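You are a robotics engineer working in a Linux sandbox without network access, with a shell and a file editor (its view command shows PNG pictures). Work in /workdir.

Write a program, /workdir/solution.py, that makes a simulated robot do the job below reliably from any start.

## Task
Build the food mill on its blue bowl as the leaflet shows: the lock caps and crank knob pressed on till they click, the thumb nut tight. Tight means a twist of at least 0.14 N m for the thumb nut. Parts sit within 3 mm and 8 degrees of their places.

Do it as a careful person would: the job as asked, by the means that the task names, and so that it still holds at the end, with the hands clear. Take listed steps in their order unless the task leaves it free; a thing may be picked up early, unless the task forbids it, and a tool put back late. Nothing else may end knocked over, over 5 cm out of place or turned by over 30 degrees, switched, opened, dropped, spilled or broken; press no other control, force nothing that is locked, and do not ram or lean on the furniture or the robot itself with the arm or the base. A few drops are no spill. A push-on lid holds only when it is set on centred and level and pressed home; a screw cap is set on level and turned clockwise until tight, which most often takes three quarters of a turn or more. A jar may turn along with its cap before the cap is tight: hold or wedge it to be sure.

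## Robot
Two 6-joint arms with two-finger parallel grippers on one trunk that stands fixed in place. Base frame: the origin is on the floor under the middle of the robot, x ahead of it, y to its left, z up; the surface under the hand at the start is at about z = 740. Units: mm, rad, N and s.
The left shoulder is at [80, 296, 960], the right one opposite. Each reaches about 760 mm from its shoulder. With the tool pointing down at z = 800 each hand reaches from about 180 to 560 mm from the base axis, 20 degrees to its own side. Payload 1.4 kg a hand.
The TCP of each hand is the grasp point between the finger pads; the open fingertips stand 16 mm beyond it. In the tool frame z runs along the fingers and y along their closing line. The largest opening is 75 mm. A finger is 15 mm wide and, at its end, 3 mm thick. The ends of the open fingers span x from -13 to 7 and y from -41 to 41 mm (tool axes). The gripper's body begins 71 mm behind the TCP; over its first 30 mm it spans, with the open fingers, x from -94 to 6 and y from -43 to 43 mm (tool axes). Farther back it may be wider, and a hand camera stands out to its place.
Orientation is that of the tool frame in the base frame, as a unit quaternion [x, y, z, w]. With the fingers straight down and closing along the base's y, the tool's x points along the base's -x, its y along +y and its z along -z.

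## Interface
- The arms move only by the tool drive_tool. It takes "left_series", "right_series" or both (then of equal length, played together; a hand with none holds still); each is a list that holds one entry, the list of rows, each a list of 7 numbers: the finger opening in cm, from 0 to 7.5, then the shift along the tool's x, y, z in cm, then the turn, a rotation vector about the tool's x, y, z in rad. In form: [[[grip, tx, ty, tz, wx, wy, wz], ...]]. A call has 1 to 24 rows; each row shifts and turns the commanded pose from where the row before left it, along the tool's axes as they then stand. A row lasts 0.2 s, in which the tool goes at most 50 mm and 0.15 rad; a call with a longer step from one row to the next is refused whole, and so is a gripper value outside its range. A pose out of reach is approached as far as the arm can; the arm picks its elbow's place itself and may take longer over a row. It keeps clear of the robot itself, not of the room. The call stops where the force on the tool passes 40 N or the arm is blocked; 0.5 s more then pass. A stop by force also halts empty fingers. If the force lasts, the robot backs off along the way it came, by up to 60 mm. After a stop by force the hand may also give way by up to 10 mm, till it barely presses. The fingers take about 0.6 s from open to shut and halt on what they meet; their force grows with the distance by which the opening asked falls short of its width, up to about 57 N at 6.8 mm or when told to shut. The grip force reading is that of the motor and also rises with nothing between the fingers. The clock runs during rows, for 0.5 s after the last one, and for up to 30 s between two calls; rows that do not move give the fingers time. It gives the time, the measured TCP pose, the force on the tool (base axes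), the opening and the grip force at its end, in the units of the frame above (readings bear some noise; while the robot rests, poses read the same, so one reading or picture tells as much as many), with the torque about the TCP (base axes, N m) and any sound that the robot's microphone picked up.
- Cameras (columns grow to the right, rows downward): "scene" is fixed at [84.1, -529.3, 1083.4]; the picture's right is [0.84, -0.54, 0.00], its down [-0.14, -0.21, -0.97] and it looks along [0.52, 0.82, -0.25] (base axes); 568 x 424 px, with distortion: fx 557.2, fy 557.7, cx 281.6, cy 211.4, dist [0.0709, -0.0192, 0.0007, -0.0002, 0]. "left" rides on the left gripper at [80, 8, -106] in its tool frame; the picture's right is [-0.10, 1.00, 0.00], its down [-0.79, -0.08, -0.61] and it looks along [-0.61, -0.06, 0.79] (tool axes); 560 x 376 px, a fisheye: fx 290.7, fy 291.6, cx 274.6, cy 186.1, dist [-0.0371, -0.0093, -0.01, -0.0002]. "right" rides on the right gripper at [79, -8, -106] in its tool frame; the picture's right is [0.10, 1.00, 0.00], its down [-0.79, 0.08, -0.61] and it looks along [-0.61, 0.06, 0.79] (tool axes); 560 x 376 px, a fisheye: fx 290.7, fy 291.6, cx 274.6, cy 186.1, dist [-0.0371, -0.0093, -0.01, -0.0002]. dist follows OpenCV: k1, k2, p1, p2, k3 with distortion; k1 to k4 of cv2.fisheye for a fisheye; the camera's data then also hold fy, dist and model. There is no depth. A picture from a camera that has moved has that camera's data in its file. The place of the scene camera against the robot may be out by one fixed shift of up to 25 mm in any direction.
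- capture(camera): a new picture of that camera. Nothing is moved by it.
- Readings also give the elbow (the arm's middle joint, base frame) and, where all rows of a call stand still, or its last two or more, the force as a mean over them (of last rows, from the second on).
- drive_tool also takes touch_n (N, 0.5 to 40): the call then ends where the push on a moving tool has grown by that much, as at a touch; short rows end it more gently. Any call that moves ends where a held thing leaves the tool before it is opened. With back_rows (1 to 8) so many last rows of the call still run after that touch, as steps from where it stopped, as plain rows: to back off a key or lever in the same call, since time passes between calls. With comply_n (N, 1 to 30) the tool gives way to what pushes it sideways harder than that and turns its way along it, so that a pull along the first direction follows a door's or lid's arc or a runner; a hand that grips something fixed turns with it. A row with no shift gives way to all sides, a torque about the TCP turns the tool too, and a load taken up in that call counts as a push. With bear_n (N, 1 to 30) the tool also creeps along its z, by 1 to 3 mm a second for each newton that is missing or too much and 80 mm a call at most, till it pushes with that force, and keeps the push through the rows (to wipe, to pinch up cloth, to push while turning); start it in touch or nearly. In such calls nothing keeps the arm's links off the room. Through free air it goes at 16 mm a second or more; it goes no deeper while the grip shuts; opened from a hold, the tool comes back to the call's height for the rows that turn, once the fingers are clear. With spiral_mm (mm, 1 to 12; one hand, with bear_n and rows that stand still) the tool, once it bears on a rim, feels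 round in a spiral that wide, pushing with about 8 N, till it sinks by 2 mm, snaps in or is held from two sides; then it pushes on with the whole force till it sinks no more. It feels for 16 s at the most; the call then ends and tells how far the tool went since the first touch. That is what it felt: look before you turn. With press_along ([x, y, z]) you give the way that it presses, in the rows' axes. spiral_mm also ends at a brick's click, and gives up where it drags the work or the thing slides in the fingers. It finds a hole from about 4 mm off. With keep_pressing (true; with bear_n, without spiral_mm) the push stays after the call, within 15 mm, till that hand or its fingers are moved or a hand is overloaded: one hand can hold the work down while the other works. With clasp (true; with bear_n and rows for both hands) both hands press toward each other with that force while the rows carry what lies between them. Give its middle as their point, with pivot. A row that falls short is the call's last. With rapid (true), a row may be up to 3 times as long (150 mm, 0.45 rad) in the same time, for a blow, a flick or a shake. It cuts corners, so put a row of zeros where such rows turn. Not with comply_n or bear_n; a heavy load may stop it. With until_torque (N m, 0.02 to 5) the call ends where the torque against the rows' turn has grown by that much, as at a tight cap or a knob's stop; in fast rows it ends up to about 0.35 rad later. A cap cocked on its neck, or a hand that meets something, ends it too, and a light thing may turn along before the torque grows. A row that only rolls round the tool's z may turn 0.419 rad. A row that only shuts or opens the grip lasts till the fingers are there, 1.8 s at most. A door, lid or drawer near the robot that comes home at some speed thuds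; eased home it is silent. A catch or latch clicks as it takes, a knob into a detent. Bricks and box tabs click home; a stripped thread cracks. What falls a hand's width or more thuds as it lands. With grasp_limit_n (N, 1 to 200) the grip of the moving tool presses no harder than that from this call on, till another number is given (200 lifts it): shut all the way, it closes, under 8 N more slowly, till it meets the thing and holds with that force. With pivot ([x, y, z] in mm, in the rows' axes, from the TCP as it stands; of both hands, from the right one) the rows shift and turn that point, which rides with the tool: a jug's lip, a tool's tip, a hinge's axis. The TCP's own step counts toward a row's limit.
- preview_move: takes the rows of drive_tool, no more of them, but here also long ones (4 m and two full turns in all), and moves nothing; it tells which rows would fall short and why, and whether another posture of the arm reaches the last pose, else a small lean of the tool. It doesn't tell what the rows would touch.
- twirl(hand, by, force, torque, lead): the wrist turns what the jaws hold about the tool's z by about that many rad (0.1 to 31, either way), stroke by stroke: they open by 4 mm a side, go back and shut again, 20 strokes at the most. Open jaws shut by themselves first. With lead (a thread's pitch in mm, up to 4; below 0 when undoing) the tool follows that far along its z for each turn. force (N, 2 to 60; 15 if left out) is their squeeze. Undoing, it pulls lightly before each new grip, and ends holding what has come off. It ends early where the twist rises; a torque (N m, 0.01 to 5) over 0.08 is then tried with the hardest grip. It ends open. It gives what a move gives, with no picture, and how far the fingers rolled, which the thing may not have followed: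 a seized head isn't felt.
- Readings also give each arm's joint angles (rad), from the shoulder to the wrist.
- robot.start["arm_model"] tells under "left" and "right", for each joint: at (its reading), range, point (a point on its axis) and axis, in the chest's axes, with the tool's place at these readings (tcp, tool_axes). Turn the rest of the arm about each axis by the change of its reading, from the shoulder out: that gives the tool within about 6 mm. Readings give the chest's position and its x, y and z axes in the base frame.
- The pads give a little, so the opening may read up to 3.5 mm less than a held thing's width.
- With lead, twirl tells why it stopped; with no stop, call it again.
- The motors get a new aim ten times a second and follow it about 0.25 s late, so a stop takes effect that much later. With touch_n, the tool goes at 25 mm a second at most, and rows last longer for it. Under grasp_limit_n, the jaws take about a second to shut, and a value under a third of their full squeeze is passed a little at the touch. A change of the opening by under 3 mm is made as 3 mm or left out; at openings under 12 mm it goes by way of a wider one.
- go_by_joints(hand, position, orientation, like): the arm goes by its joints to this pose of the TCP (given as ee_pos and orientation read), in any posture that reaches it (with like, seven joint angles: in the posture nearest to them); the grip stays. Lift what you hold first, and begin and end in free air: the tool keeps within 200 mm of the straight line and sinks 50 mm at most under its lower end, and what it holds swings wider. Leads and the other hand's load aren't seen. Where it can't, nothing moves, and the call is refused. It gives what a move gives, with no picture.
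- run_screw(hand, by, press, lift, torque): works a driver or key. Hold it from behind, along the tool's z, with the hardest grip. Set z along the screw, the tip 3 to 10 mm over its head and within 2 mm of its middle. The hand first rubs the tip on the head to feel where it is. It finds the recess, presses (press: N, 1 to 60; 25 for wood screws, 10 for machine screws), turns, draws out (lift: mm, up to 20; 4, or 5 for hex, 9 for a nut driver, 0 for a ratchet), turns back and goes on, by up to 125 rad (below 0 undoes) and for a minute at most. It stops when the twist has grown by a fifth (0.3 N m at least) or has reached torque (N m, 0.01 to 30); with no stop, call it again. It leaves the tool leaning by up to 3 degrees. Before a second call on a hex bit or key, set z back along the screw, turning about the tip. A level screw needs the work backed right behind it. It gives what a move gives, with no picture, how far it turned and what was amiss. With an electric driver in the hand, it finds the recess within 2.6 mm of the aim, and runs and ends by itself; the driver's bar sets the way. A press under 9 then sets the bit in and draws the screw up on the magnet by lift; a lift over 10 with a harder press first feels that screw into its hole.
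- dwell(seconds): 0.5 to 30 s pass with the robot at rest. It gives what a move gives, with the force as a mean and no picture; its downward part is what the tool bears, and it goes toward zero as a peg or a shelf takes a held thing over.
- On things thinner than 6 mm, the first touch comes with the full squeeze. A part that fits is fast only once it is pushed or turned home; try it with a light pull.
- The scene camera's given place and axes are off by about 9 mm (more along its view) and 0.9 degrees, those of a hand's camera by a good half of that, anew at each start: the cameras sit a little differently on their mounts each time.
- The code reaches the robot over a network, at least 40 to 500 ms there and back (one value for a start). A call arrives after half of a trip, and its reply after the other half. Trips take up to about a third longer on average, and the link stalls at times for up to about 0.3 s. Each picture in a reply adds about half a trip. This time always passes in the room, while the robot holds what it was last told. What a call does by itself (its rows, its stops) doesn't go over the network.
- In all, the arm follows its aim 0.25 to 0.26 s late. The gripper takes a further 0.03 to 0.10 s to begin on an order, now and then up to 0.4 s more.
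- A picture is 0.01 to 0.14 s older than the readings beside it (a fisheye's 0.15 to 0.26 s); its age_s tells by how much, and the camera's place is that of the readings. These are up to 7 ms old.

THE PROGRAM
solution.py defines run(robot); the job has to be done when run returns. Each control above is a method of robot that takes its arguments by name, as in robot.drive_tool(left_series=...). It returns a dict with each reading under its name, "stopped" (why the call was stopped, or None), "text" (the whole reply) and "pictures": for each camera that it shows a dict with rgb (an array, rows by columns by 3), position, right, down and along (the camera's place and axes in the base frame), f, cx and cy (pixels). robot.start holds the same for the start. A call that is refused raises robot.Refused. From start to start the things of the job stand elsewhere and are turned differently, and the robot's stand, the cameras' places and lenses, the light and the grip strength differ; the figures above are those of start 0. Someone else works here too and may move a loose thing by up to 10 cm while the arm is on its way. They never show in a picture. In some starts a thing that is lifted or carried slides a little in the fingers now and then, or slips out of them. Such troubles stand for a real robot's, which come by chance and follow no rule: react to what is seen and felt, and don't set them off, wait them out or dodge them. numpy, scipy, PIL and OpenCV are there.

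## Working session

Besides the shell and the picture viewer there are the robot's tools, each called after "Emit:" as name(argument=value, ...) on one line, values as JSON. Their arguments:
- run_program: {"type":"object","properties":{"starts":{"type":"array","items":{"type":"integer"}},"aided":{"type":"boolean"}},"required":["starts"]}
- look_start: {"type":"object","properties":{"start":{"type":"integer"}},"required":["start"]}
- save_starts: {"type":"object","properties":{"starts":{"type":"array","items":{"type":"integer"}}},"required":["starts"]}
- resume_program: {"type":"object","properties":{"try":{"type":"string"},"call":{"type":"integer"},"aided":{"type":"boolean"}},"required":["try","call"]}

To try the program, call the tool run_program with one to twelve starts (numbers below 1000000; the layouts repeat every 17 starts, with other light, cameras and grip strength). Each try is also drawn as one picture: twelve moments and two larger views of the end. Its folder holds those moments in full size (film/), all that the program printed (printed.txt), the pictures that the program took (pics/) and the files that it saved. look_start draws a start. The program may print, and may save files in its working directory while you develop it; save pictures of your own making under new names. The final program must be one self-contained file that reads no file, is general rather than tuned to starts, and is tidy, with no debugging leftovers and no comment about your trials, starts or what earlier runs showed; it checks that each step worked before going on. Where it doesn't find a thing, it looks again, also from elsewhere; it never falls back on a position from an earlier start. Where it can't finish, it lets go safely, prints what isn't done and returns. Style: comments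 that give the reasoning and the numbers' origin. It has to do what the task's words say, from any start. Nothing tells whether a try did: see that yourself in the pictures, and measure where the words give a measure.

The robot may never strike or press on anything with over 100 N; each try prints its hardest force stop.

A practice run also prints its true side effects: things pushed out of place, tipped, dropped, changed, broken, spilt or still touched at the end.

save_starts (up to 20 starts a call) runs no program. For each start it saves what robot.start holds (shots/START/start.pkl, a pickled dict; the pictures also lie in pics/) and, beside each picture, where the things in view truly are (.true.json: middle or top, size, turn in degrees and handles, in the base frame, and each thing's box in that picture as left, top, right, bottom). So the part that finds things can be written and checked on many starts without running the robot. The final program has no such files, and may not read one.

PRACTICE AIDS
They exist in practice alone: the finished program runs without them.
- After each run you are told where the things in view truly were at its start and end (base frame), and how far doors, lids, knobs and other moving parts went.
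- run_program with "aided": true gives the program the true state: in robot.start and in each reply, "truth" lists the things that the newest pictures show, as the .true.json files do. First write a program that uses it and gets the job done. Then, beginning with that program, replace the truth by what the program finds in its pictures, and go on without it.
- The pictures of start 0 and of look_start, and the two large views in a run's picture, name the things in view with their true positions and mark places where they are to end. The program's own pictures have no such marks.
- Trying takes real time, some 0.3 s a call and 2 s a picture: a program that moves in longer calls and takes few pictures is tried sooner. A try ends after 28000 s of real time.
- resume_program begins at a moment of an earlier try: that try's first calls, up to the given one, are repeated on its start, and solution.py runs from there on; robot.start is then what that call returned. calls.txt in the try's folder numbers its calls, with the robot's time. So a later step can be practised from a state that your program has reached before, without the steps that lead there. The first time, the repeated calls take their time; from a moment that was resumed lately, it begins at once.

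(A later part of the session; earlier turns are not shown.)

```bash
cd /workdir; ls; wc -l src/*.py; cat mk.sh
```

```text
ba.pkl
bak
cases.pkl
ck.py
col.pkl
crop.py
dev
dumpfits.py
e1.py
e2.py
e3.py
e4.py
e5.py
e6.py
e7.py
e8.py
e9.py
ed.py
elb.pkl
fing.pkl
fric.pkl
lag.py
lg.py
lib.py
m1.txt
m2.txt
mk.sh
mock.py
mock2.py
ov.py
pics
rows.pkl
rp.py
runs
s0.txt
s1.txt
shapefit.py
shots
show.sh
solution.py
src
src_b036
src_b037
src_b038
src_b040
src_b041
start0
t1.py
t10.py
t11.py
t12.py
t13.py
t14.py
t15.py
t16.py
t17.py
t18.py
t19.py
t2.py
t20.py
t21.py
t22.py
t23.py
t24.py
t25.py
t26.py
t27.py
t28.py
t29.py
t3.py
t30.py
t31.py
t32.py
t33.py
t34.py
t35.py
t36.py
t37.py
t38.py
t39.py
t4.py
t40.py
t41.py
t42.py
t43.py
t44.py
t45.py
t46.py
t47.py
t48.py
t49.py
t5.py
t50.py
t51.py
t52.py
t53.py
t54.py
t55.py
t56.py
t57.py
t58.py
t59.py
t6.py
t60.py
t61.py
t62.py
t63.py
t64.py
t65.py
t66.py
t67.py
t68.py
t69.py
t7.py
t70.py
t71.py
t72.py
t73.py
t74.py
t75.py
t76.py
t77.py
t78.py
t79.py
t8.py
t80.py
t81.py
t82.py
t83.py
t84.py
t85.py
t86.py
t87.py
t88.py
t89.py
t9.py
t90.py
tab.py
tr.py
tw0.pkl
tw1.pkl
v
   131 src/a_math.py
   172 src/b_solids.py
   151 src/c_parts.py
   188 src/d_sight.py
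   101 src/e_kin.py
   209 src/f_belief.py
   198 src/g_hand.py
   272 src/h_cell.py
   399 src/i_find.py
   370 src/j_carry.py
   361 src/k_build.py
   152 src/l_screw.py
  2704 total
#!/bin/bash
# development build: library + debug helpers + an experiment
cat /workdir/src/*.py /workdir/dev/debug.py /workdir/dev/debug2.py /workdir/dev/$1.py > /workdir/solution.py && python -c "import ast;ast.parse(open('/workdir/solution.py').read())"
```

```bash
cd /workdir; cat src/k_build.py
```

```text
# ----------------------------------------------------------------------------------------------
# Building the mill, in the leaflet's order.
# ----------------------------------------------------------------------------------------------

# For each part: what carries it, the height of its foot over that one's, how far above that
# seat it first meets the mill, and how high over the seat it is brought in.
SEATS = {'hopper': ('bowl', 44, 10, 45), 'disc': ('hopper', 3, 10, 90), 'rotor': ('disc', 3, 26, 85),
         'spring': ('rotor', 34, 65, 85), 'collar': ('rotor', 54, 45, 65), 'bridge': ('hopper', 71, 34, 55),
         'cap': ('hopper', 81, 11, 35), 'crank': ('rotor', 77.5, 21, 45), 'nut': ('rotor', 95.5, 4, 35),
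         'knob': ('crank', 6, 19.5, 40)}
CLICKING = ('cap', 'knob')          # they stand 2 mm proud until they click, at 8 to 19 N
HEX = 60 * DEG                      # the crank sits on a hexagon of the shaft
ATTEMPTS = 6                        # for each part


class Builder:
    def __init__(self, robot):
        self.cell = Cell(robot)
        self.finder = Finder(self.cell)
        self.porter = Porter(self.cell, self.finder)
        self.belief, self.hand = self.cell.belief, self.cell.left
        self.done = [self.cell.part('bowl')]
        self.shaken = False         # whether a setback may have moved the mill

    def carrier(self, part):
        return self.cell.part(SEATS[part.name][0])

    def goal(self, part):
        return self.carrier(part).pose @ part.seat

    def seats(self, part):
        """The poses that the part may take, in the frame of what carries it."""
        carrier, height = self.carrier(part).pose, SEATS[part.name][1]
        ahead = self.hand.heading_to(carrier[:3, 3]) - yaw_of(carrier)
        if part.name == 'hopper':
            # With the ears toward the left arm, the fingers later close across the bridge.
            return [frame(rot_z(ahead + a * DEG), height * UP) for a in (0, 15, -15)]
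        if part.name == 'cap':
            # The far post first: the camera hangs low over the near one meanwhile.
            first = [p.seat[0, 3] for p in self.done if p.name == 'cap']
            return [shift(-first[0] if first else math.copysign(POST_X, math.cos(ahead)), 0, height)]
        if part.name == 'crank':
            return [frame(rot_z(k * HEX), height * UP) for k in range(6)]
        return [shift(PIN_X * (part.name == 'knob'), 0, height)]

    # ---- keeping track of the mill

    def disturb(self, mm):
        """Admits that a touch may have shifted the mill, and moved what is loose in it."""
        steady = self.cell.part('bridge') in self.done
        play = {'bowl': ((1, 1, 0), 0), 'hopper': ((0.1, 0.1, 0), (0, 0, 1)), 'disc': ((0.4, 0.4, 0), 0),
                'rotor': (0, (0, 0, 3)) if steady else ((0.5, 0.5, 0), (0.4, 0.4, 3)), 'crank': (0, (0, 0, 3))}
        for part in self.done:
            if part.name in play:
                self.belief.loosen(part, mm * spreads(*play[part.name]))

    def expect_mill(self, *views):
        if not any(fit.good for view in views for part, fit in view.fits.items() if part in self.done):
            raise Setback('the mill is not where it was seen')

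    def views_of_mill(self, height, distance):
        """Pictures of the mill from above, from one side after the other."""
        self.cell.park(self.cell.right)
        for pitch, aside in ((5, 0), (25, 25), (20, -25), (20, 50), (20, -50)):
            self.cell.go_see(self.hand, apply(self.cell.part('bowl').pose, height * UP), distance, pitch * DEG, aside * DEG)
            yield self.cell.look(self.hand)

    def find_mill(self):
        """Makes sure where the mill stands and which way its ears point: a knock changes both."""
        cell = self.cell
        bowl, hopper, bridge = map(cell.part, ('bowl', 'hopper', 'bridge'))
        if hopper not in self.done:
            return self.porter.locate(bowl)
        views = []
        for view in self.views_of_mill(100, 300):
            views.append(view)
            before = self.belief.snapshot()
            for mm in (2, 8, 25):
                self.belief.loosen(bowl, spreads((mm, mm, 0), 0))
                if cell.measure(view, [hopper], 0.5)[hopper].good:
                    break
                self.belief.restore(before)
            if len(views) > 1 and self.finder.find_turn(bridge if bridge in self.done else hopper, views, hopper, math.pi):
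                return
        raise Setback('the mill can\'t be made out')

    def find_crank(self):
        """Looks from above how the crank and the rotor stand; gives the angle between their hexagons."""
        rotor, crank = self.cell.part('rotor'), self.cell.part('crank')
        self.disturb(0.7)
        seat = frame(rot_z(round(yaw_of(crank.local) / HEX) * HEX), SEATS['crank'][1] * UP)
        self.belief.put(crank, rotor, rotor.pose @ seat, spreads(0.5, (1, 1.5, 4)))
        # Once the knob is on, it hides much of the crank, and is itself the plainer mark.
        mark = next((part for part in self.cell.parts if part.parent is crank), crank)
        views = []
        for view in self.views_of_mill(110, 220):
            views.append(view)
            if len(views) > 2 and self.finder.find_turn(mark, views, rotor):
                break
        else:
            raise Setback('the crank is not seen on the mill')
        # The rotor's blades lie deep in the hopper and show faintly, so their fit is begun
        # from several turns within the hexagon's play.
        before, tries = self.belief.snapshot(), []
        for turn in np.arange(-12, 13, 6) * DEG:
            self.belief.spin(rotor, turn)
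            self.belief.spin(crank, -turn)
            tries.append((sum(self.cell.measure(view, [rotor])[rotor].match for view in views), self.belief.snapshot()))
            self.belief.restore(before)
        self.belief.restore(max(tries, key=lambda each: each[0])[1])
        return wrap(yaw_of(crank.local), HEX)

    # ---- putting a part on

    def bring(self, part):
        """Brings the part over its seat, with the other camera watching."""
        cell, porter, hand, carrier = self.cell, self.porter, self.hand, self.carrier(part)
        meets, rise = SEATS[part.name][2:]
        hold, goal = porter.approach(part, [carrier.pose @ seat for seat in self.seats(part)], rise)
        part.seat = inv(carrier.pose) @ goal
        porter.pick(hand, part, hold, 35 if part.parent is None else rise)
        cell.travel(hand, porter.tool_for(hand, raised(self.goal(part), rise)))
        self.disturb(0.5)
        self.expect_mill(porter.check_load(hand, [carrier]))
        hand.bound_for = [porter.tool_for(hand, raised(self.goal(part), z)) for z in (0, rise / 2)]
        cell.go_see(cell.right, apply(self.goal(part), max(meets, rise - 30) * UP), 270 if part.name == 'hopper' else 230, 62 * DEG)
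        hand.bound_for = []
        cell.look(cell.right, [carrier, part])

    def look_twice(self, part):
        """Each camera is unsure along its own line of sight; the two cross at about 60 degrees."""
        carrier = self.carrier(part)
        self.expect_mill(self.porter.check_load(self.hand, [carrier]), self.cell.look(self.cell.right, [carrier, part]))

    def insert(self, part):
        """Lowers the part until it rests on its seat. The bores have about 0.5 mm of play; where
        one catches, the hand feels for it, and failing that lifts the part and measures again."""
        porter, hand = self.porter, self.hand
        level = SEATS[part.name][2] + 3
        # The soft arm tells a height to about 2 mm.
        seated = 6.5 if part.name in CLICKING else 2.5 if part.name == 'nut' else 4.5
        for tries in range(6):
            hand.line(porter.tool_for(hand, raised(self.goal(part), level + 5)), 10)
            for looks in range(4):
                self.look_twice(part)
                goal = self.goal(part)
                if looks and norm((part.pose - goal)[:2, 3]) < 0.45:
                    break
                porter.hover(hand, raised(goal, level), 0.4)
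            height = porter.lower(hand, goal)
            if height > seated and (tries or part.name not in ('hopper', 'disc', 'bridge')):
                height = porter.feel(hand, goal)
                self.disturb(1.0)
                if height < seated:
                    porter.hover(hand, raised(goal, max(height, 1.0)), 1.0)
            if height < -5 and not self.cell.clicked:
                raise Setback(f'the {part.name} has passed beside its seat')
            if height < seated or self.cell.clicked:
                return
            level, hand.aim = height + 3, hand.state.q
            self.disturb(0.5)
        raise Setback(f'the {part.name} catches {height:.0f} mm over its seat')

    def press(self, part, T, point, most):
        """From the tool's pose T, pushes harder and harder with a point of the tool, until the part
        clicks or bears 'most'. The push leans toward the bowl's foot, so that it can't tip the mill."""
        hand = self.hand
        inward = (self.cell.part('bowl').pose - self.goal(part))[:3, 3] * (1, 1, 0)
        direction = unit(unit(inward) * (norm(inward) - 42) / 125 - UP)
        q = hand.straight(T)[-1]
        for asked in range(12, 61, 6):      # about 0.6 of it arrives
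            if self.cell.clicked or hand.force[2] > most:
                break
            hand.drive([hand.pushing(q, asked * direction, point)], 3)
            if hand.halted:
                return
        hand.drive([q], 2)

    def press_top(self, part):
        """Presses with the shut fingertips. Unlike a held part, a free one can't jam askew."""
        cell, hand = self.cell, self.hand
        cell.park(cell.right)
        hold = self.porter.plan(hand, part, [part.pose], 45)[1]
        if hold is None:
            raise Setback(f'there is no way to reach the {part.name}')
        R, corner = hold.at(part.pose)[:3, :3], np.array([FINGER_FRONT - 1.5, 0, 16])

        def touching(height):
            return frame(R, apply(part.pose, (part.shape.height + height) * UP) - R @ corner)

        cell.travel(hand, touching(30), 60)
        for height in (12, 5):
            if not cell.look(hand, [part]).fits[part].good:
                raise Setback(f'the {part.name} is not seen on the mill')
            hand.line(touching(height), 6)
        hand.set_grip(0, grasp_limit_n=15)
        hand.settle(touching(4), corner, 1.0)
        self.press(part, touching(0), corner, 29)
        hand.line(raised(hand.pose, 40))
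        if not cell.clicked:
            raise Setback(f'the {part.name} does not click')

    def check_seat(self, part):
        """Looks whether the part sits. Sideways its bore holds it; its height and lean may be amiss."""
        cell, carrier = self.cell, self.carrier(part)
        # A free crank droops by about 8 degrees until the nut is on.
        droop = 5 if part.name == 'crank' else 0
        highest = 4.5 if part.name in CLICKING else 2.5
        self.disturb(0.7)
        self.belief.loosen(part, spreads(1.5, (1.5, 1.5 + droop, 1.5)))
        self.belief.assume(carrier, part, part.seat, spreads((0.6, 0.6, FREE), FREE))
        seen, height, lean = False, FREE, FREE
        for hand, pitch in ((cell.left, None), (cell.right, None), (cell.left, 5), (cell.left, 30)):
            if pitch is not None:
                if seen and abs(height) < highest and lean < 5 + 2 * droop:
                    break
                self.belief.loosen(part, spreads((0, 0, 2), (2, 2, 0)))
                cell.go_see(hand, part.middle, 200, pitch * DEG)
            seen |= cell.look(hand, [carrier, part]).fits[part].good
            off = inv(part.seat) @ part.local
            height, lean = off[2, 3], tilt_of(off) / DEG
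        if not seen:
            raise Setback(f'the {part.name} is not seen on the mill')
        if abs(height) > highest or lean > 5 + 2 * droop:
            raise Setback(f'the {part.name} sits {height:.1f} mm high and leans by {lean:.0f} degrees')
        self.belief.assume(carrier, part, part.seat, spreads((0.5, 0.5, 0.3), (0.3, FREE if droop else 0.3, FREE)))

    def present_crank(self):
        """The knob comes with the hand nearly level, whose camera would meet the mill if the
        crank's pin stood on the far side. So the shaft is turned on by its nut."""
        crank = self.cell.part('crank')
        for _ in range(3):
            off = wrap(yaw_of(crank.pose) - self.hand.heading_to(crank.pose[:3, 3]) - math.pi)
            if abs(off) < 85 * DEG:
                return
            Screwing(self, self.cell.part('nut')).turn_on((off - 45 * DEG) % (2 * math.pi))
            self.find_crank()

    def centre_crank(self, knob):
        """The hexagon has 12 degrees of play to either side, and the nut drags the crank to the
        end of it. So the crank is pushed back to the middle by its knob. The fingers stay loose:
        a load along the knob would cock the crank, and the shaft would turn along."""
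        porter, hand, rotor = self.porter, self.hand, self.cell.part('rotor')
        for _ in range(4):
            askew = self.find_crank()
            if abs(askew) < 3.5 * DEG:
                return
            way, obstacles = unit(cross(UP, knob.middle - rotor.middle)), self.cell.obstacles(knob)
            holds = [hold.turned(turn) for hold in holds_for('knob', knob.pose) for turn in ROUND]
            squares = [abs(hold.at(knob.pose)[:3, 1] @ way) for hold in holds]
            costs = [hold.cost + 4 / square + porter.strain(hand, hold, knob.pose, obstacles, 20, 45) if square > 0.5 else FREE
                     for hold, square in zip(holds, squares)]
            if min(costs) == FREE:
                raise Setback('there is no way to hold the knob')
            best = np.argmin(costs)
            porter.close_on(hand, knob, holds[best], 15)
            hand.set_grip(hand.state.opening + 4)
            # The finger first crosses a gap of about 2 mm.
            hand.line(turning(rotor.middle, -askew - math.copysign(2 / PIN_X / squares[best], askew)) @ hand.pose, 1)
            hand.set_grip(hand.state.opening + 10)
            hand.line(raised(hand.pose, 45))
        raise Setback(f'the crank stays {askew / DEG:.0f} degrees askew on the shaft')

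    def stays(self, part):
        """Whether an earlier attempt has left the part on so far that pulling it off might lift the mill."""
        if part.parent is not self.carrier(part) or part.name not in ('nut', *CLICKING):
            return False
        if self.cell.clicked:
            return True
        self.belief.loosen(part, spreads((0.5, 0.5, 2), 0))
        self.porter.locate(part)
        return part.parent is not None and (part.name == 'nut' or part.local[2, 3] < part.seat[2, 3] + 4.5)

    def mount(self, part):
        """Puts the part on, going on from wherever an earlier attempt has left it."""
        if self.shaken or part.name in ('hopper', 'bridge'):
            self.find_mill()
        if part.name == 'knob' or part.name == 'nut' and self.shaken:
            self.find_crank()
        part.astray, self.shaken = self.shaken and part.parent is None, False
        if not self.stays(part):
            if part.name == 'knob':
                self.present_crank()
            self.bring(part)
            self.insert(part)
            if part.name in CLICKING:
                self.press(part, self.porter.tool_for(self.hand, self.goal(part)), PADS[:3, 3], 20)
            if part.name != 'nut':
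                self.porter.let_go(self.hand, self.carrier(part), 16 if part.name == 'hopper' else 10,
                                   (70 if part.name == 'disc' else 45) * UP)
        if part.name == 'nut':
            return Screwing(self, part).run()
        self.check_seat(part)
        if part.name in CLICKING and not self.cell.clicked:
            self.press_top(part)
        if part.name == 'knob':
            self.centre_crank(part)

    # ---- setbacks

    def withdraw(self, hand, blind):
        """Takes off any push, lifts the hand clear, and puts back on the table what it holds."""
        hand.bound_for = []
        hand.drive([hand.state.q], 1)
        part = hand.load
        if part is not None and (hand.emptied() or self.cell.clicked):
            hand.load = None
            if part.seat is not None and norm((part.pose - self.goal(part))[:2, 3]) < 6:
                self.belief.put(part, self.carrier(part), self.goal(part), spreads(2, 3))
            else:
                self.finder.lay(part, landed(part.name, part.pose), 20, 20)
        if hand.load is None:
            hand.set_grip(min(hand.state.opening + 12, 75))
        # What is held may still be on the shaft, 65 mm down it at most.
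        for rise in (90, 70, 45, 20):
            if hand.pose[2, 3] + rise < 1020 and hand.reach(raised(hand.pose, rise), hand.state.q, 0.2) is not None:
                hand.line(raised(hand.pose, rise), 12)
                break
        if hand.load is not None:
            self.porter.put_back(hand, blind)

    def recover(self):
        """Frees both hands; gives whether they are empty."""
        self.shaken = True
        for hand in self.cell.hands:
            for tries in range(4):
                try:
                    self.withdraw(hand, blind=tries > 0)
                    break
                except Setback as setback:
                    print(f'While clearing the {hand.side} hand: {setback}.')
        return all(hand.load is None for hand in self.cell.hands)

    def persist(self, step, *arguments):
        """Tries a step until it works; gives whether it did."""
        for _ in range(ATTEMPTS):
            try:
                step(*arguments)
                return True
            except Setback as setback:
                print(f'Setback: {setback}.')
                if not self.recover():
                    break
        return False

    def clear_hands(self):
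        for hand in self.cell.hands:
            self.cell.park(hand)

    def build(self):
        if self.persist(self.finder.survey):
            for part in self.cell.parts[1:]:
                self.cell.clicked = False
                if not self.persist(self.mount, part):
                    break
                self.done.append(part)
        self.persist(self.clear_hands)
        missing = [part.name for part in self.cell.parts if part not in self.done]
        print('Not put on: ' + ', '.join(missing) + '.' if missing else 'The food mill is built.')
```

```bash
cd /workdir; cp -r src src_b043; cat src/h_cell.py
```

```text
# ----------------------------------------------------------------------------------------------
# The work cell: both hands, the parts, and what must be kept clear of.
# ----------------------------------------------------------------------------------------------

PARTS = ['bowl', 'hopper', 'disc', 'rotor', 'spring', 'collar', 'bridge', 'cap', 'cap', 'crank', 'nut', 'knob']
NEAREST_WALL = 365.0                # until it is seen: the left shoulder itself needs this much room
BERTH = 32.0                        # room wanted under way: at full speed the soft arm strays by 25 mm


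class Cell:
    def __init__(self, robot):
        self.robot, self.belief = robot, Belief()
        self.left, self.right = self.hands = Hand(self, 'left'), Hand(self, 'right')
        self.parts = [Thing(self.belief, name, SHAPES[name]) for name in PARTS]
        self.clutter = []           # (shape, pose) of other things on the table
        self.front, self.wall = 200.0, NEAREST_WALL       # the table's near and left edges
        self.clicked = False        # whether the part being put on has been heard to click

    def call(self, control, **arguments):
        try:
            reply = getattr(self.robot, control)(**arguments)
        except self.robot.Refused as refusal:
            raise Setback(f'the robot refused a call: {refusal}') from refusal
        for hand in self.hands:
            hand.take_in(reply)
        self.clicked |= any(sound in str(reply.get('heard')) for sound in ('snap', 'click'))
        return reply

    def other(self, hand):
        return self.right if hand is self.left else self.left

    def part(self, name):
        return next(p for p in self.parts if p.name == name)

    def on_table(self, X, margin):
        wall = self.wall if self.wall > NEAREST_WALL else FREE
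        return (X[..., 0] > self.front + margin) & (X[..., 1] < wall - margin)

    # ---- measuring

    def screens(self, view, but=()):
        """All shapes that may hide something, in the camera's frame."""
        into = inv(view.hand.camera.pose_at(view.states))
        found = [(p.shape, into @ p.pose_at(view.states)) for p in self.parts if p.known and p not in but]
        for hand, state in view.states.items():
            T = into @ hand.pose_at(view.states)
            found += gripper_shapes(T, state.opening) + [(BODY, T)] * (hand is not view.hand)
        return found

    def take_fit(self, view, node, fit):
        self.belief.update(view.hand.camera, node, *fit.evidence(), view.states)

    def overlay(self, view, part):
        """The part's edges where the view should show them."""
        pose = inv(view.hand.camera.pose_at(view.states)) @ part.pose_at(view.states)
        return Fit(view, part.shape, pose, self.screens(view, [part]))

    def fit(self, view, node, shape, screens, doubt=0.0):
        pose, G = self.belief.between(view.hand.camera, node, view.states)
        fit = Fit(view, shape, pose, screens)
        return fit.refine(G @ self.belief.P @ G.T + fit.floor() + doubt ** 2 * np.diag([1, 1, 1, 0, 0, 0]))

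    def measure_fingers(self, view):
        fit = self.fit(view, view.hand, FingerOutline(view.states[view.hand].opening), [])
        if fit.match > 0.6:
            self.take_fit(view, view.hand, fit)
        return fit

    def measure(self, view, things, least=0.45, doubt=0.0):
        """Fits the things in turn and takes in the good fits; gives all the fits. With 'doubt',
        one that fits badly is sought that many mm farther off."""
        for hand, state in view.states.items():
            hand.carry_slack(state.q)
        fits = {}
        for thing in things:
            screens = self.screens(view, [thing])
            fit = self.fit(view, thing, thing.shape, screens)
            if doubt and fit.match < 0.6 and fit.seen > 0.3 and thing is not view.hand.load:
                wider = self.fit(view, thing, thing.shape, screens, doubt)
                if wider.match > max(0.6, fit.match + 0.12):
                    fit = wider
                    self.admit_surprise(view.hand, thing, doubt)
            fit.good = fit.match > least and fit.seen > 0.12 and len(fit.X) > 15
            if fit.good:
                self.take_fit(view, thing, fit)
            fits[thing] = fit
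        return fits

    def admit_surprise(self, hand, thing, mm):
        """The thing is farther off than the estimate allows: it has moved, or the arm is misjudged."""
        self.belief.P[hand.slots[18:21], hand.slots[18:21]] += (mm / 2) ** 2
        while isinstance(thing.parent, Thing):
            thing = thing.parent
        if thing.parent is None:
            self.belief.loosen(thing, spreads((mm, mm, 0), 0), shift(*thing.middle))

    def calibrate(self, views):
        """Fits the parts on the table in all the views once more, and starts the estimate over."""
        def prior():
            deviation, P = np.zeros(len(self.belief.P)), np.zeros_like(self.belief.P)
            for hand in self.hands:
                slots = np.concatenate([hand.slots, hand.camera.slots])
                deviation[slots] = np.concatenate([hand.errors, twist_of(inv(hand.given_mount) @ hand.camera.local)])
                P[np.ix_(slots, slots)] = block_diag(hand.prior, np.diag(hand.MOUNT ** 2))
            for part in self.parts:
                A = adjoint(inv(part.pose) @ shift(*part.middle)) * spreads((30, 30, 0.15), (0.1, 0.1, 8))
                P[np.ix_(part.slots, part.slots)] = A @ A.T
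            return deviation, P

        pictures = []
        for view in views:
            fits = {p: self.fit(view, p, p.shape, self.screens(view, [p]), 2.0) for p in self.parts if p.known}
            fits = {p: fit for p, fit in fits.items() if fit.match > 0.65 and fit.seen > 0.5 and fit.scale < 1.8}
            fingers = self.fit(view, view.hand, FingerOutline(view.states[view.hand].opening), [])
            if fingers.match > 0.6:
                fits[view.hand] = fingers
            pictures.append((view.hand, view.states, [(node, *fit.evidence()) for node, fit in fits.items()]))
        for hand in self.hands:
            hand.nudge(-hand.errors * (np.arange(26) >= 18))
        self.belief.start_over(prior, pictures)

    def look(self, hand, things=()):
        """Takes a picture and measures the things. The large parts nearby that stand still go
        first: they tell where the camera is."""
        view = hand.photograph()
        eye = hand.camera.pose
        marks = [p for p in self.parts if p.known and p not in things and p.shape.radius > 30
                 and (p.parent is None or isinstance(p.parent, Thing) and p.name in ('hopper', 'bridge'))
                 and norm(p.middle - eye[:3, 3]) < 400 and angle_between(p.middle - eye[:3, 3], eye[:3, 2]) < 55 * DEG]
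        view.fits = self.measure(view, marks, 0.55, 4.0)
        view.fits.update(self.measure(view, things, 0.45, 4.0))
        return view

    # ---- keeping clear

    def obstacles(self, but, hand=None):
        """Shapes in the way, with the inverse of their poses; for a hand, the other one too,
        where it is and where it is bound for."""
        found = [(p.shape, p.pose) for p in self.parts if p.known and p is not but]
        return [(shape, inv(pose)) for shape, pose in found + self.clutter] + (self.other_hand(hand) if hand else [])

    def other_hand(self, hand):
        other = self.other(hand)
        return [(shape, inv(pose)) for T in [other.pose] + other.bound_for
                for shape, pose in gripper_shapes(T, other.state.opening) + [(BODY, T)]]

    def clearance(self, T, wrist, opening, obstacles, load=None, enough=25.0, table=True):
        """Least distance from the room of a gripper at T, with its wrist's balls and the points
        'load' in its frame."""
        cloud = gripper_cloud(opening) if load is None else np.vstack([gripper_cloud(opening), load])
        least = enough
        for points, radius in [(cloud, 0.0)] + HAND_BALLS + wrist:
            X = apply(T, points)
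            least = min(least, self.wall - X[:, 1].max() - radius)
            if table or radius:
                least = min(least, X[:, 2].min() - TABLE - radius)
            centre = X.mean(0)
            size = norm(X - centre).max() + radius
            for shape, into in obstacles:
                if norm(apply(into, centre) - shape.middle) < size + shape.radius + least:
                    least = min(least, shape.clearance(apply(into, X), least + radius) - radius)
        return least

    def load_points(self, hand):
        return None if hand.load is None else apply(hand.load.local, hand.load.shape.cloud)

    def way(self, hand, T, grip=None):
        """Rows to T: directly by the joints if that is clear, else over the lowest clear height.
        They are shorter, so slower, where there is little room. Gives the least share of the
        wanted room that they leave, and the rows."""
        goal = hand.reach(T, margin=0.5)
        if goal is None:
            raise Setback(f'a pose is out of the {hand.side} arm\'s reach')
        obstacles, load = self.obstacles(hand.load, hand), self.load_points(hand)
        opening = max(hand.state.opening, grip or 0)

        def room(q):
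            P = hand.pose_for(q)
            return P[:3, 3], self.clearance(P, hand.chain.wrist(q), opening, obstacles, load, 60.0)

        ends, best = [room(hand.state.q), room(goal)], (-FREE, None)
        for height in (0, *range(790, 1001, 30)):
            stations = self.stations(hand, hand.state.q, goal, height)
            share, gap, path = 1.0, ends[0][1], []
            for a, b in zip(stations, stations[1:]):
                rows, t = len(hand.divide(a, b)), 0.0
                while t < 1 and share > best[0]:
                    t = min(1.0, t + max(gap / 60, 0.3) / rows)
                    path.append(a + (b - a) * t)
                    at, gap = room(path[-1])
                    # Near the ends, the ends' own room must do.
                    wanted = min([BERTH] + [end - 2 + 0.2 * norm(at - place) for place, end in ends])
                    share = min(share, 1 + (gap - wanted) / (max(wanted, 0) + 6))
            if share > best[0] and hand.allowed(path):
                best = share, path
                if share >= 1:
                    break
        return best

    def travel(self, hand, T, grip=None, wait=2):
        self.take(hand, *self.way(hand, T, grip), grip, wait)

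    def take(self, hand, share, path, grip, wait=2):
        if share < 0.3:
            raise Setback(f'no clear way for the {hand.side} arm')
        if grip is not None and hand.load is None:
            hand.grip = grip
        hand.follow(path, wait)

    def stations(self, hand, q0, q1, height):
        """Postures for a way that keeps over that height: up, across and down. A long move by
        the joints sags in between, so it is propped up on the way."""
        ends = [self.above(hand, q, height) for q in (q0, q1)]
        n = 1 + int(norm(ends[1] - ends[0]) / 0.6)
        between = [self.above(hand, ends[0] + (ends[1] - ends[0]) * i / n, height) for i in range(1, n)]
        found = [q0]
        for q in [ends[0], *between, ends[1], q1]:
            found += [q] * (q is not found[-1])
        return found

    def above(self, hand, q, height):
        """The posture lifted to that height and off the wall; drawn in and leaned forward as far
        as reach asks."""
        T = hand.pose_for(q)
        if T[2, 3] < height - 5:
            T = raised(T, height - T[2, 3])
            T[1, 3] -= BERTH - self.clearance(T, hand.chain.wrist(q), 75, [], self.load_points(hand), BERTH, False)
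            inward = unit((hand.chain.foot - T[:3, 3]) * (1, 1, 0))
            for back, lean in ((0, 0), (25, 0), (0, 10), (50, 10), (0, 25), (80, 25), (120, 40)):
                lifted = hand.reach(frame(rot(cross(UP, inward) * lean * DEG) @ T[:3, :3], T[:3, 3] + inward * back), q)
                if lifted is not None:
                    return lifted
        return q

    def park(self, hand):
        """High up and out of the other arm's way; the left one is kept from the wall."""
        point = (330, 290, 930) if hand is self.left else (310, -410, 930)
        T = frame(aimed(hand.heading_to(point), 10 * DEG), point)
        if norm(hand.miss(T)) > 30:
            self.travel(hand, T, wait=0)

    def hand_for(self, point, divide=-20):
        """The hand on the point's side of a y, with the other one out of its way."""
        hand = self.left if point[1] > divide else self.right
        self.park(self.other(hand))
        return hand

    def viewpoints(self, hand, point, distance, pitch, heading, grip):
        """Poses that bring the point into the free part of the picture, 22 degrees off the
        tool's z; first those with the tool nearest to the pitch and heading, and nothing tall in the way."""
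        obstacles, load = self.obstacles(hand.load, hand), self.load_points(hand)
        poses, costs = [], []
        for lean, aside, farther in itertools.product((0, 8, -8, 16, 24, 32, 40, 50), (0, 15, -15, 30, -30, 45, -45), (0, 40, 80)):
            R = aimed(heading + aside * DEG, pitch + lean * DEG)
            poses.append(frame(R, point - (distance + farther) * R @ rot_y(-22 * DEG) @ UP - R @ hand.camera.local[:3, 3]))
            costs.append(abs(lean) + 0.8 * abs(aside) + 0.4 * farther)
        eyes = np.array([apply(T, hand.camera.local[:3, 3]) for T in poses])
        for part in self.parts:
            if part.known and part.shape.height > 35 and TABLE < point[2] < TABLE + 20:
                costs = costs + 60 * part.shape.hides(apply(inv(part.pose), eyes), apply(inv(part.pose), point))
        for T in (poses[i] for i in np.argsort(costs, kind='stable')):
            q = hand.reach(T)
            if q is not None and self.clearance(T, hand.chain.wrist(q), grip, obstacles, load) > 24 and hand.allowed([q]):
                yield T

    def go_see(self, hand, point, distance, pitch, aside=0.0, grip=75):
        best = -FREE, None
        for T in itertools.islice(self.viewpoints(hand, point, distance, pitch, hand.heading_to(point) + aside, grip), 6):
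            best = max(best, self.way(hand, T, grip), key=lambda way: way[0])
            if best[0] > 0.6:
                break
        self.take(hand, *best, grip)
```

```bash
cd /workdir; cat src/g_hand.py; cat src/l_screw.py
```

```text
# ----------------------------------------------------------------------------------------------
# Moving. Poses given to a hand are true poses; it works out the readings that belong to them.
# ----------------------------------------------------------------------------------------------

class Setback(Exception):
    """A step didn't go as planned; the text says what was seen or felt."""


class Reading:
    def __init__(self, read, q, opening):
        self.read, self.q, self.opening = read, q, opening


def camera_pose(picture):
    u, _, vt = np.linalg.svd(np.array([picture['right'], picture['down'], picture['along']]).T)
    return frame(u @ vt, picture['position'])


def aimed(heading, pitch):
    """The tool pointing down, then leaned forward by pitch and turned to the heading. The
    fingers close across the heading, and the camera is behind them."""
    return rot_z(heading) @ rot_y(-pitch) @ np.diag([-1.0, 1.0, -1.0])


class Hand(Tool):
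    ROW_MM, ROW_RAD = 36.0, 0.12    # safely under a row's limits of 50 mm and 0.15 rad
    # At rest in free air, friction keeps each joint within about this much of its aim.
    LAG = np.array([0.3, 0.7, 0.8, 1.0, 0.9, 1.0]) * DEG

    # N m per rad of each joint, measured by pushing on the table.
    STIFFNESS = np.array([220, 450, 300, 25, 20, 15])
    MOUNT = spreads((3.2, 3.2, 6.0), 0.4)       # the camera is off by "a good half" of 9 mm and 0.9 degrees
    SAG = 0.3                       # mm per N that the readings sink while the tool itself bears
    GIRTH = 44.0                    # the links stand out this far from their axes
    STRETCHED = 0.65                # with the elbow straighter than this, the arm shakes
    # The robot drops a command that leads the tool by about 120 mm or 26 degrees.
    LEAD = np.array([100.0, 21 * DEG])

    def __init__(self, cell, side):
        start = cell.robot.start
        super().__init__(cell.belief, Chain(start['arm_model'][side], np.array(start['chest position'])))
        self.cell, self.side = cell, side
        self.load, self.hold, self.held_width = None, None, 0.0
        self.halted, self.bound_for = None, []
        self.take_in(start)
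        self.aim, self.grip = self.state.q, self.state.opening
        self.given_mount = inv(self.state.read) @ camera_pose(start['pictures'][side])
        self.camera = Thing(cell.belief, 'camera', None, self.MOUNT, self, self.given_mount)

    def take_in(self, reply):
        key = self.side + '_'
        if key + 'ee_pos' in reply:
            self.set_reading(frame(quaternion_matrix(reply[key + 'orientation']), reply[key + 'ee_pos']),
                             np.array(reply[key + 'joint angles'])[JOINTS], reply[key + 'opening'])
            self.force = np.array(reply.get(key + 'mean force', reply[key + 'wrist_force']))
            self.torque = np.array(reply[key + 'torque'])

    def set_reading(self, read, near, opening):
        q = self.chain.solve(read, near)
        self.state = Reading(read, near if q is None else q, opening)
        self.carry_slack(self.state.q)

    def heading_to(self, point):
        return math.atan2(point[1] - self.chain.foot[1], point[0] - self.chain.foot[0])

    def reach(self, T, near=None, margin=1.0):
        """Joint readings for the pose, if they keep the joints off their limits, the elbow bent
        and the arm off the wall. Plans ask for the whole margin, so that corrections have some left."""
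        q = self.joints_for(T, near)
        if self.chain.room(q) < 3 * DEG * margin or q[2] < self.STRETCHED + 0.2 * margin:
            return None
        return q if self.chain.forward(q)[1][2:, 1].max() < self.cell.wall - self.GIRTH - 8 * margin else None

    def divide(self, q0, q1):
        """Postures from q0 (left out) to q1 that lie at most a row apart."""
        n = 1
        while True:
            path = [q0 + (q1 - q0) * (i / n) for i in range(n + 1)]
            poses = [self.chain.pose(q) for q in path]
            steps = np.array([twist_of(inv(a) @ b) for a, b in zip(poses, poses[1:])])
            longest = max(norm(steps[:, :3]).max() / self.ROW_MM, norm(steps[:, 3:]).max() / self.ROW_RAD)
            if longest <= 1:
                return path[1:]
            n = max(n + 1, math.ceil(n * longest))

    def series(self, path):
        grip = float(np.clip(self.grip, 0, 75)) / 10
        poses = [self.chain.pose(q) for q in [self.aim, *path]]
        return {self.side + '_series': [[[grip] + (twist_of(inv(a) @ b) * (0.1, 0.1, 0.1, 1, 1, 1)).round(6).tolist()
                                         for a, b in zip(poses, poses[1:])]]}

    def allowed(self, path):
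        """Whether the robot finds the path clear of its own stand and other arm."""
        some = path[::-math.ceil(len(path) / 24)][::-1]
        return 'every row' in self.cell.call('preview_move', **self.series(some))['text']

    def drive(self, path, wait=0, **options):
        """Moves the aim through the postures, then stands for 'wait' rows, in which the
        joints creep closer to it. A stop leaves the aim where the arm is."""
        path = list(path)
        path = [q for a, b in zip([self.aim] + path, path) for q in self.divide(a, b)]
        path += [path[-1] if path else self.aim] * wait
        for chunk in np.array_split(np.array(path), math.ceil(len(path) / 24)):
            reply = self.cell.call('drive_tool', **self.series(chunk), **options)
            self.aim = chunk[-1]
            self.halted = reply['stopped'] or ', '.join(s for s in ('out of reach', 'leant on') if s in reply['text'])
            if self.halted:
                self.aim = self.state.q
                break

    def follow(self, path, wait=2):
        """A move through free air, which nothing should stop."""
        self.drive(path, wait)
        if self.halted:
            raise Setback(f'the {self.side} arm was stopped: {self.halted}')
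        if wait > 1:
            self.aim = self.state.q + np.clip(self.aim - self.state.q, -self.LAG, self.LAG)

    def straight(self, T, step=FREE):
        """Postures along the straight line to T, the last one at T."""
        q = self.state.q
        T0 = self.pose_for(q)
        turn, way = turn_of(T0[:3, :3].T @ T[:3, :3]), T[:3, 3] - T0[:3, 3]
        n = max(1, math.ceil(max(norm(way) / step, norm(turn) / (0.8 * self.ROW_RAD))))
        path = []
        for i in range(1, n + 1):
            q = self.reach(frame(T0[:3, :3] @ rot(turn * i / n), T0[:3, 3] + way * i / n), q, 0.1)
            if q is None:
                raise Setback(f'a pose is out of the {self.side} arm\'s reach')
            path.append(q)
        return path

    def arc(self, pose_at, a0, a1, step=6 * DEG):
        """Postures for the poses that a function gives from one angle (left out) to another."""
        q, path = self.state.q, []
        for a in np.linspace(a0, a1, 1 + max(1, math.ceil(abs(a1 - a0) / step)))[1:]:
            q = self.reach(pose_at(a), q, 0.1)
            if q is None:
                raise Setback(f'a turn is out of the {self.side} arm\'s reach')
            path.append(q)
        return path

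    def keeping_lag(self, path):
        """The aims for a short path: joints that go on keep their lead, so nothing jumps."""
        return [q + self.aim - self.state.q for q in path]

    def line(self, T, step=20.0, wait=2):
        self.follow(self.keeping_lag(self.straight(T, step)), wait)

    def miss(self, T, point=(0, 0, 0)):
        """How far a point of the tool's frame is from where the pose T would have it."""
        return apply(T, point) - apply(self.pose, point)

    def settle(self, T, point=(0, 0, 0), within=0.7, tries=5):
        """Corrects for friction until the point is there. A joint that breaks loose overshoots,
        so only part of the error is asked for each time. It doesn't push on into what it bears on."""
        for _ in range(tries):
            if self.force[2] > 8:
                T = raised(T, max(0, 1 - self.miss(T, point)[2]))
            miss = self.miss(T, point)
            askew = norm(turn_of(T[:3, :3] @ self.pose[:3, :3].T))
            if norm(miss[:2]) < within and abs(miss[2]) < 1.5 * within and askew < 1.0 * DEG:
                return True
            # The wrist's joints stick the most, so they are left alone while they are near enough.
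            step = self.straight(T if askew > 1.0 * DEG else shift(*miss) @ self.pose)[-1] - self.state.q
            if abs(step[0]) > 0.03 * DEG:
                step[0] += np.sign(step[0]) * max(0, self.PLAY[0] + np.sign(step[0]) * self.errors[24])
            self.follow([self.aim + 0.7 * step])
        return False

    def pushing(self, q, force, point=(0, 0, 10)):
        """The aim with which the soft joints, held at q, exert a force at a point of the tool."""
        T, points, axes = self.chain.forward(q)
        lead = (np.cross((apply(T, point) - points) / 1000, force) * axes).sum(1) / self.STIFFNESS
        sizes = norm(twist_of(inv(T) @ self.chain.pose(q + lead)).reshape(2, 3))
        return q + lead / max(1.0, *sizes / self.LEAD)

    def set_grip(self, opening, **options):
        """Works the fingers, and lets them come to rest."""
        self.grip = opening
        self.drive([], 1, **options)
        self.drive([], 1)

    def emptied(self):
        return self.state.opening < 0.5 * self.held_width

    def photograph(self):
        """A picture is older than its readings, so it counts only if the arm has stood still."""
        for _ in range(3):
            before = self.state.read
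            picture = self.cell.call('capture', camera=self.side)['pictures'][self.side]
            # The camera's place is given with more digits than the tool's.
            self.set_reading(camera_pose(picture) @ inv(self.given_mount), self.state.q, self.state.opening)
            if norm(self.state.read[:3, 3] - before[:3, 3]) < 0.4:
                break
        return View(picture, self, {hand: hand.state for hand in self.cell.hands})


# ----------------------------------------------------------------------------------------------
# The thumb nut.
# ----------------------------------------------------------------------------------------------

NUT_HOME, THREAD = 89.0, 1.0        # the nut's foot over the rotor's when screwed down; the pitch
# N m beyond the friction of a free stroke. The task asks for 0.14; the readings scatter by 0.03.
TIGHT = 0.19
# The rotor turns along unless it is pushed onto the sieve: each N holds about 6.5 N mm there,
# and the robot stops at 40 N.
FIRM = 34


class Screwing:
    """Screws the thumb nut down and tightens it. The mill stands too far off for the tool to
    point straight down, so the leaning tool swings about the shaft, stroke by stroke."""

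    def __init__(self, builder, nut):
        self.builder, self.cell, self.belief, self.hand, self.nut = builder, builder.cell, builder.belief, builder.hand, nut
        self.rotor = self.cell.part('rotor')
        if self.hand.load is None:
            builder.porter.grasp(self.hand, nut, builder.porter.approach(nut, [nut.pose], 45)[0])
        self.belief.attach(nut, self.rotor)
        self.hand.load = None
        self.belief.assume(self.rotor, nut, frame(rot_z(yaw_of(nut.local)), nut.local[2, 3] * UP),
                           spreads((0.3, 0.3, FREE), (0.2, 0.2, FREE)))
        self.cell.park(self.cell.right)
        self.heading = self.hand.heading_to(nut.middle)
        self.angle = wrap(yaw_of(self.hand.pose) + math.pi - self.heading)
        self.hold = inv(frame(rot_z(self.heading + self.angle), nut.pose[:3, 3])) @ self.hand.pose

    def pose(self, angle):
        return frame(rot_z(self.heading + angle), self.nut.pose[:3, 3]) @ self.hold

    def widest(self, side):
        """How far the tool can swing to that side."""
        hand = self.hand
        for limit in np.arange(70, -31, -10) * side * DEG:
            try:
                path = hand.arc(self.pose, self.angle, limit + side * 4 * DEG)
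            except Setback:
                continue
            if hand.reach(self.pose(limit + side * 4 * DEG), path[-1], 0.7) is not None and hand.allowed(path):
                return limit
        raise Setback('there is no room to turn the nut')

    def stand_up(self):
        """Leans the open hand as little as a wide swing allows: the soft wrist then gives least
        under a push."""
        self.swing(0.0)
        for pitch in range(14, 47, 4):
            self.hold = pinch(pitch * DEG, *PINCH['nut'][1:])
            poses = self.pose(-55 * DEG), self.pose(55 * DEG), raised(self.pose(0.0), 45)
            if all(self.hand.reach(T, margin=0.7) is not None for T in poses):
                break
        self.hand.line(self.pose(0.0))

    def stroke(self, to, push, step=FREE, enough=FREE):
        """Turns the held nut while pushing down, until the last three twists are enough.
        Gives the twists read after each step."""
        hand, asked, twists = self.hand, 1.5 * push, []
        start = hand.pose
        q = hand.straight(self.pose(self.angle))[-1]
        for _ in range(4):
            hand.drive([hand.pushing(q, -asked * UP)], 2)
            if push < 10 or hand.force[2] > push - 2 or hand.halted:
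                break
            asked += 1.2 * (push - hand.force[2])
        for a in np.linspace(self.angle, to, 2 + int(abs(to - self.angle) / step))[1:]:
            if not hand.halted:
                hand.drive([hand.pushing(q, -asked * UP) for q in hand.arc(self.pose, self.angle, a, min(step / 2, 6 * DEG))])
            if hand.halted or push > 10 and hand.force[2] < push / 3:
                hand.aim = hand.state.q
                raise Setback(f'turning the nut was stopped: {hand.halted or "the push was lost"}')
            self.angle = a
            twists.append(hand.torque[2] + cross((hand.pose[:3, 3] - self.nut.pose[:3, 3]) / 1000, hand.force)[2])
            if len(twists) > 2 and np.mean(twists[-3:]) > enough:
                break
        hand.drive(hand.straight(self.pose(self.angle)), 2)
        sunk = THREAD * wrap(yaw_of(start) - yaw_of(hand.pose)) / (2 * math.pi)
        self.nut.local = raised(self.nut.local, -min(sunk, self.proud()))
        hand.set_grip(PINCH['nut'][0] + 10)
        return twists

    def proud(self):
        return self.nut.local[2, 3] - NUT_HOME

    def swing(self, angle):
        self.hand.follow(self.hand.arc(self.pose, self.angle, angle))
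        self.angle = angle

    def regrip(self, angle, look=True):
        hand = self.hand
        self.swing(angle)
        if look:
            self.measure()
        hand.settle(self.pose(angle), PADS[:3, 3], 1.0, 3)
        hand.set_grip(0, grasp_limit_n=HARDEST)
        if abs(hand.state.opening - PINCH['nut'][0] + 1) > 3:
            raise Setback(f'the fingers closed to {hand.state.opening} mm on the nut')

    def measure(self):
        self.builder.disturb(1.2)
        self.belief.loosen(self.nut, spreads((0.3, 0.3, 0.5), 0))
        return self.cell.look(self.hand, [self.nut]).fits[self.nut].good

    def run_down(self, low, high):
        """Light strokes, till the nut is within a turn of home. Gives the twist read meanwhile."""
        twists = []
        for count in range(45):
            self.regrip(high, count % 2 == 0)
            twists += self.stroke(low, 6, 25 * DEG if count < 4 else FREE)
            if count > 0 and self.proud() < 0.8:
                return float(np.median(twists))
        raise Setback('the nut does not go down the thread')

    def tighten(self, low, high, friction):
        """Turns on under a firm push until the twist has risen to TIGHT."""
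        for _ in range(10):
            self.regrip(high)
            if np.mean(self.stroke(low, FIRM, 6 * DEG, friction + TIGHT)[-3:]) > friction + TIGHT:
                return
        raise Setback('the nut does not get tight')

    def leave(self):
        self.swing(0.0)
        self.measure()
        self.hand.line(raised(self.hand.pose, 45))

    def run(self):
        # A first stroke starts the thread before the nut is let go.
        self.stroke(self.widest(-1), 6)
        self.stand_up()
        swing = self.widest(-1), self.widest(1)
        self.tighten(*swing, self.run_down(*swing))
        self.leave()
        if self.proud() > 2:
            raise Setback(f'the nut is tight {self.proud():.1f} mm short of the crank')

    def turn_on(self, by):
        """Turns the tight nut, and the shaft with it, clockwise."""
        self.hand.set_grip(PINCH['nut'][0] + 10)
        self.stand_up()
        low, high = self.widest(-1), self.widest(1)
        strokes = math.ceil(by / (high - low))
        for _ in range(strokes):
            self.regrip(by / strokes / 2 + (low + high) / 2)
            self.stroke(self.angle - by / strokes, 6)
        self.leave()


def run(robot):
    Builder(robot).build()
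```

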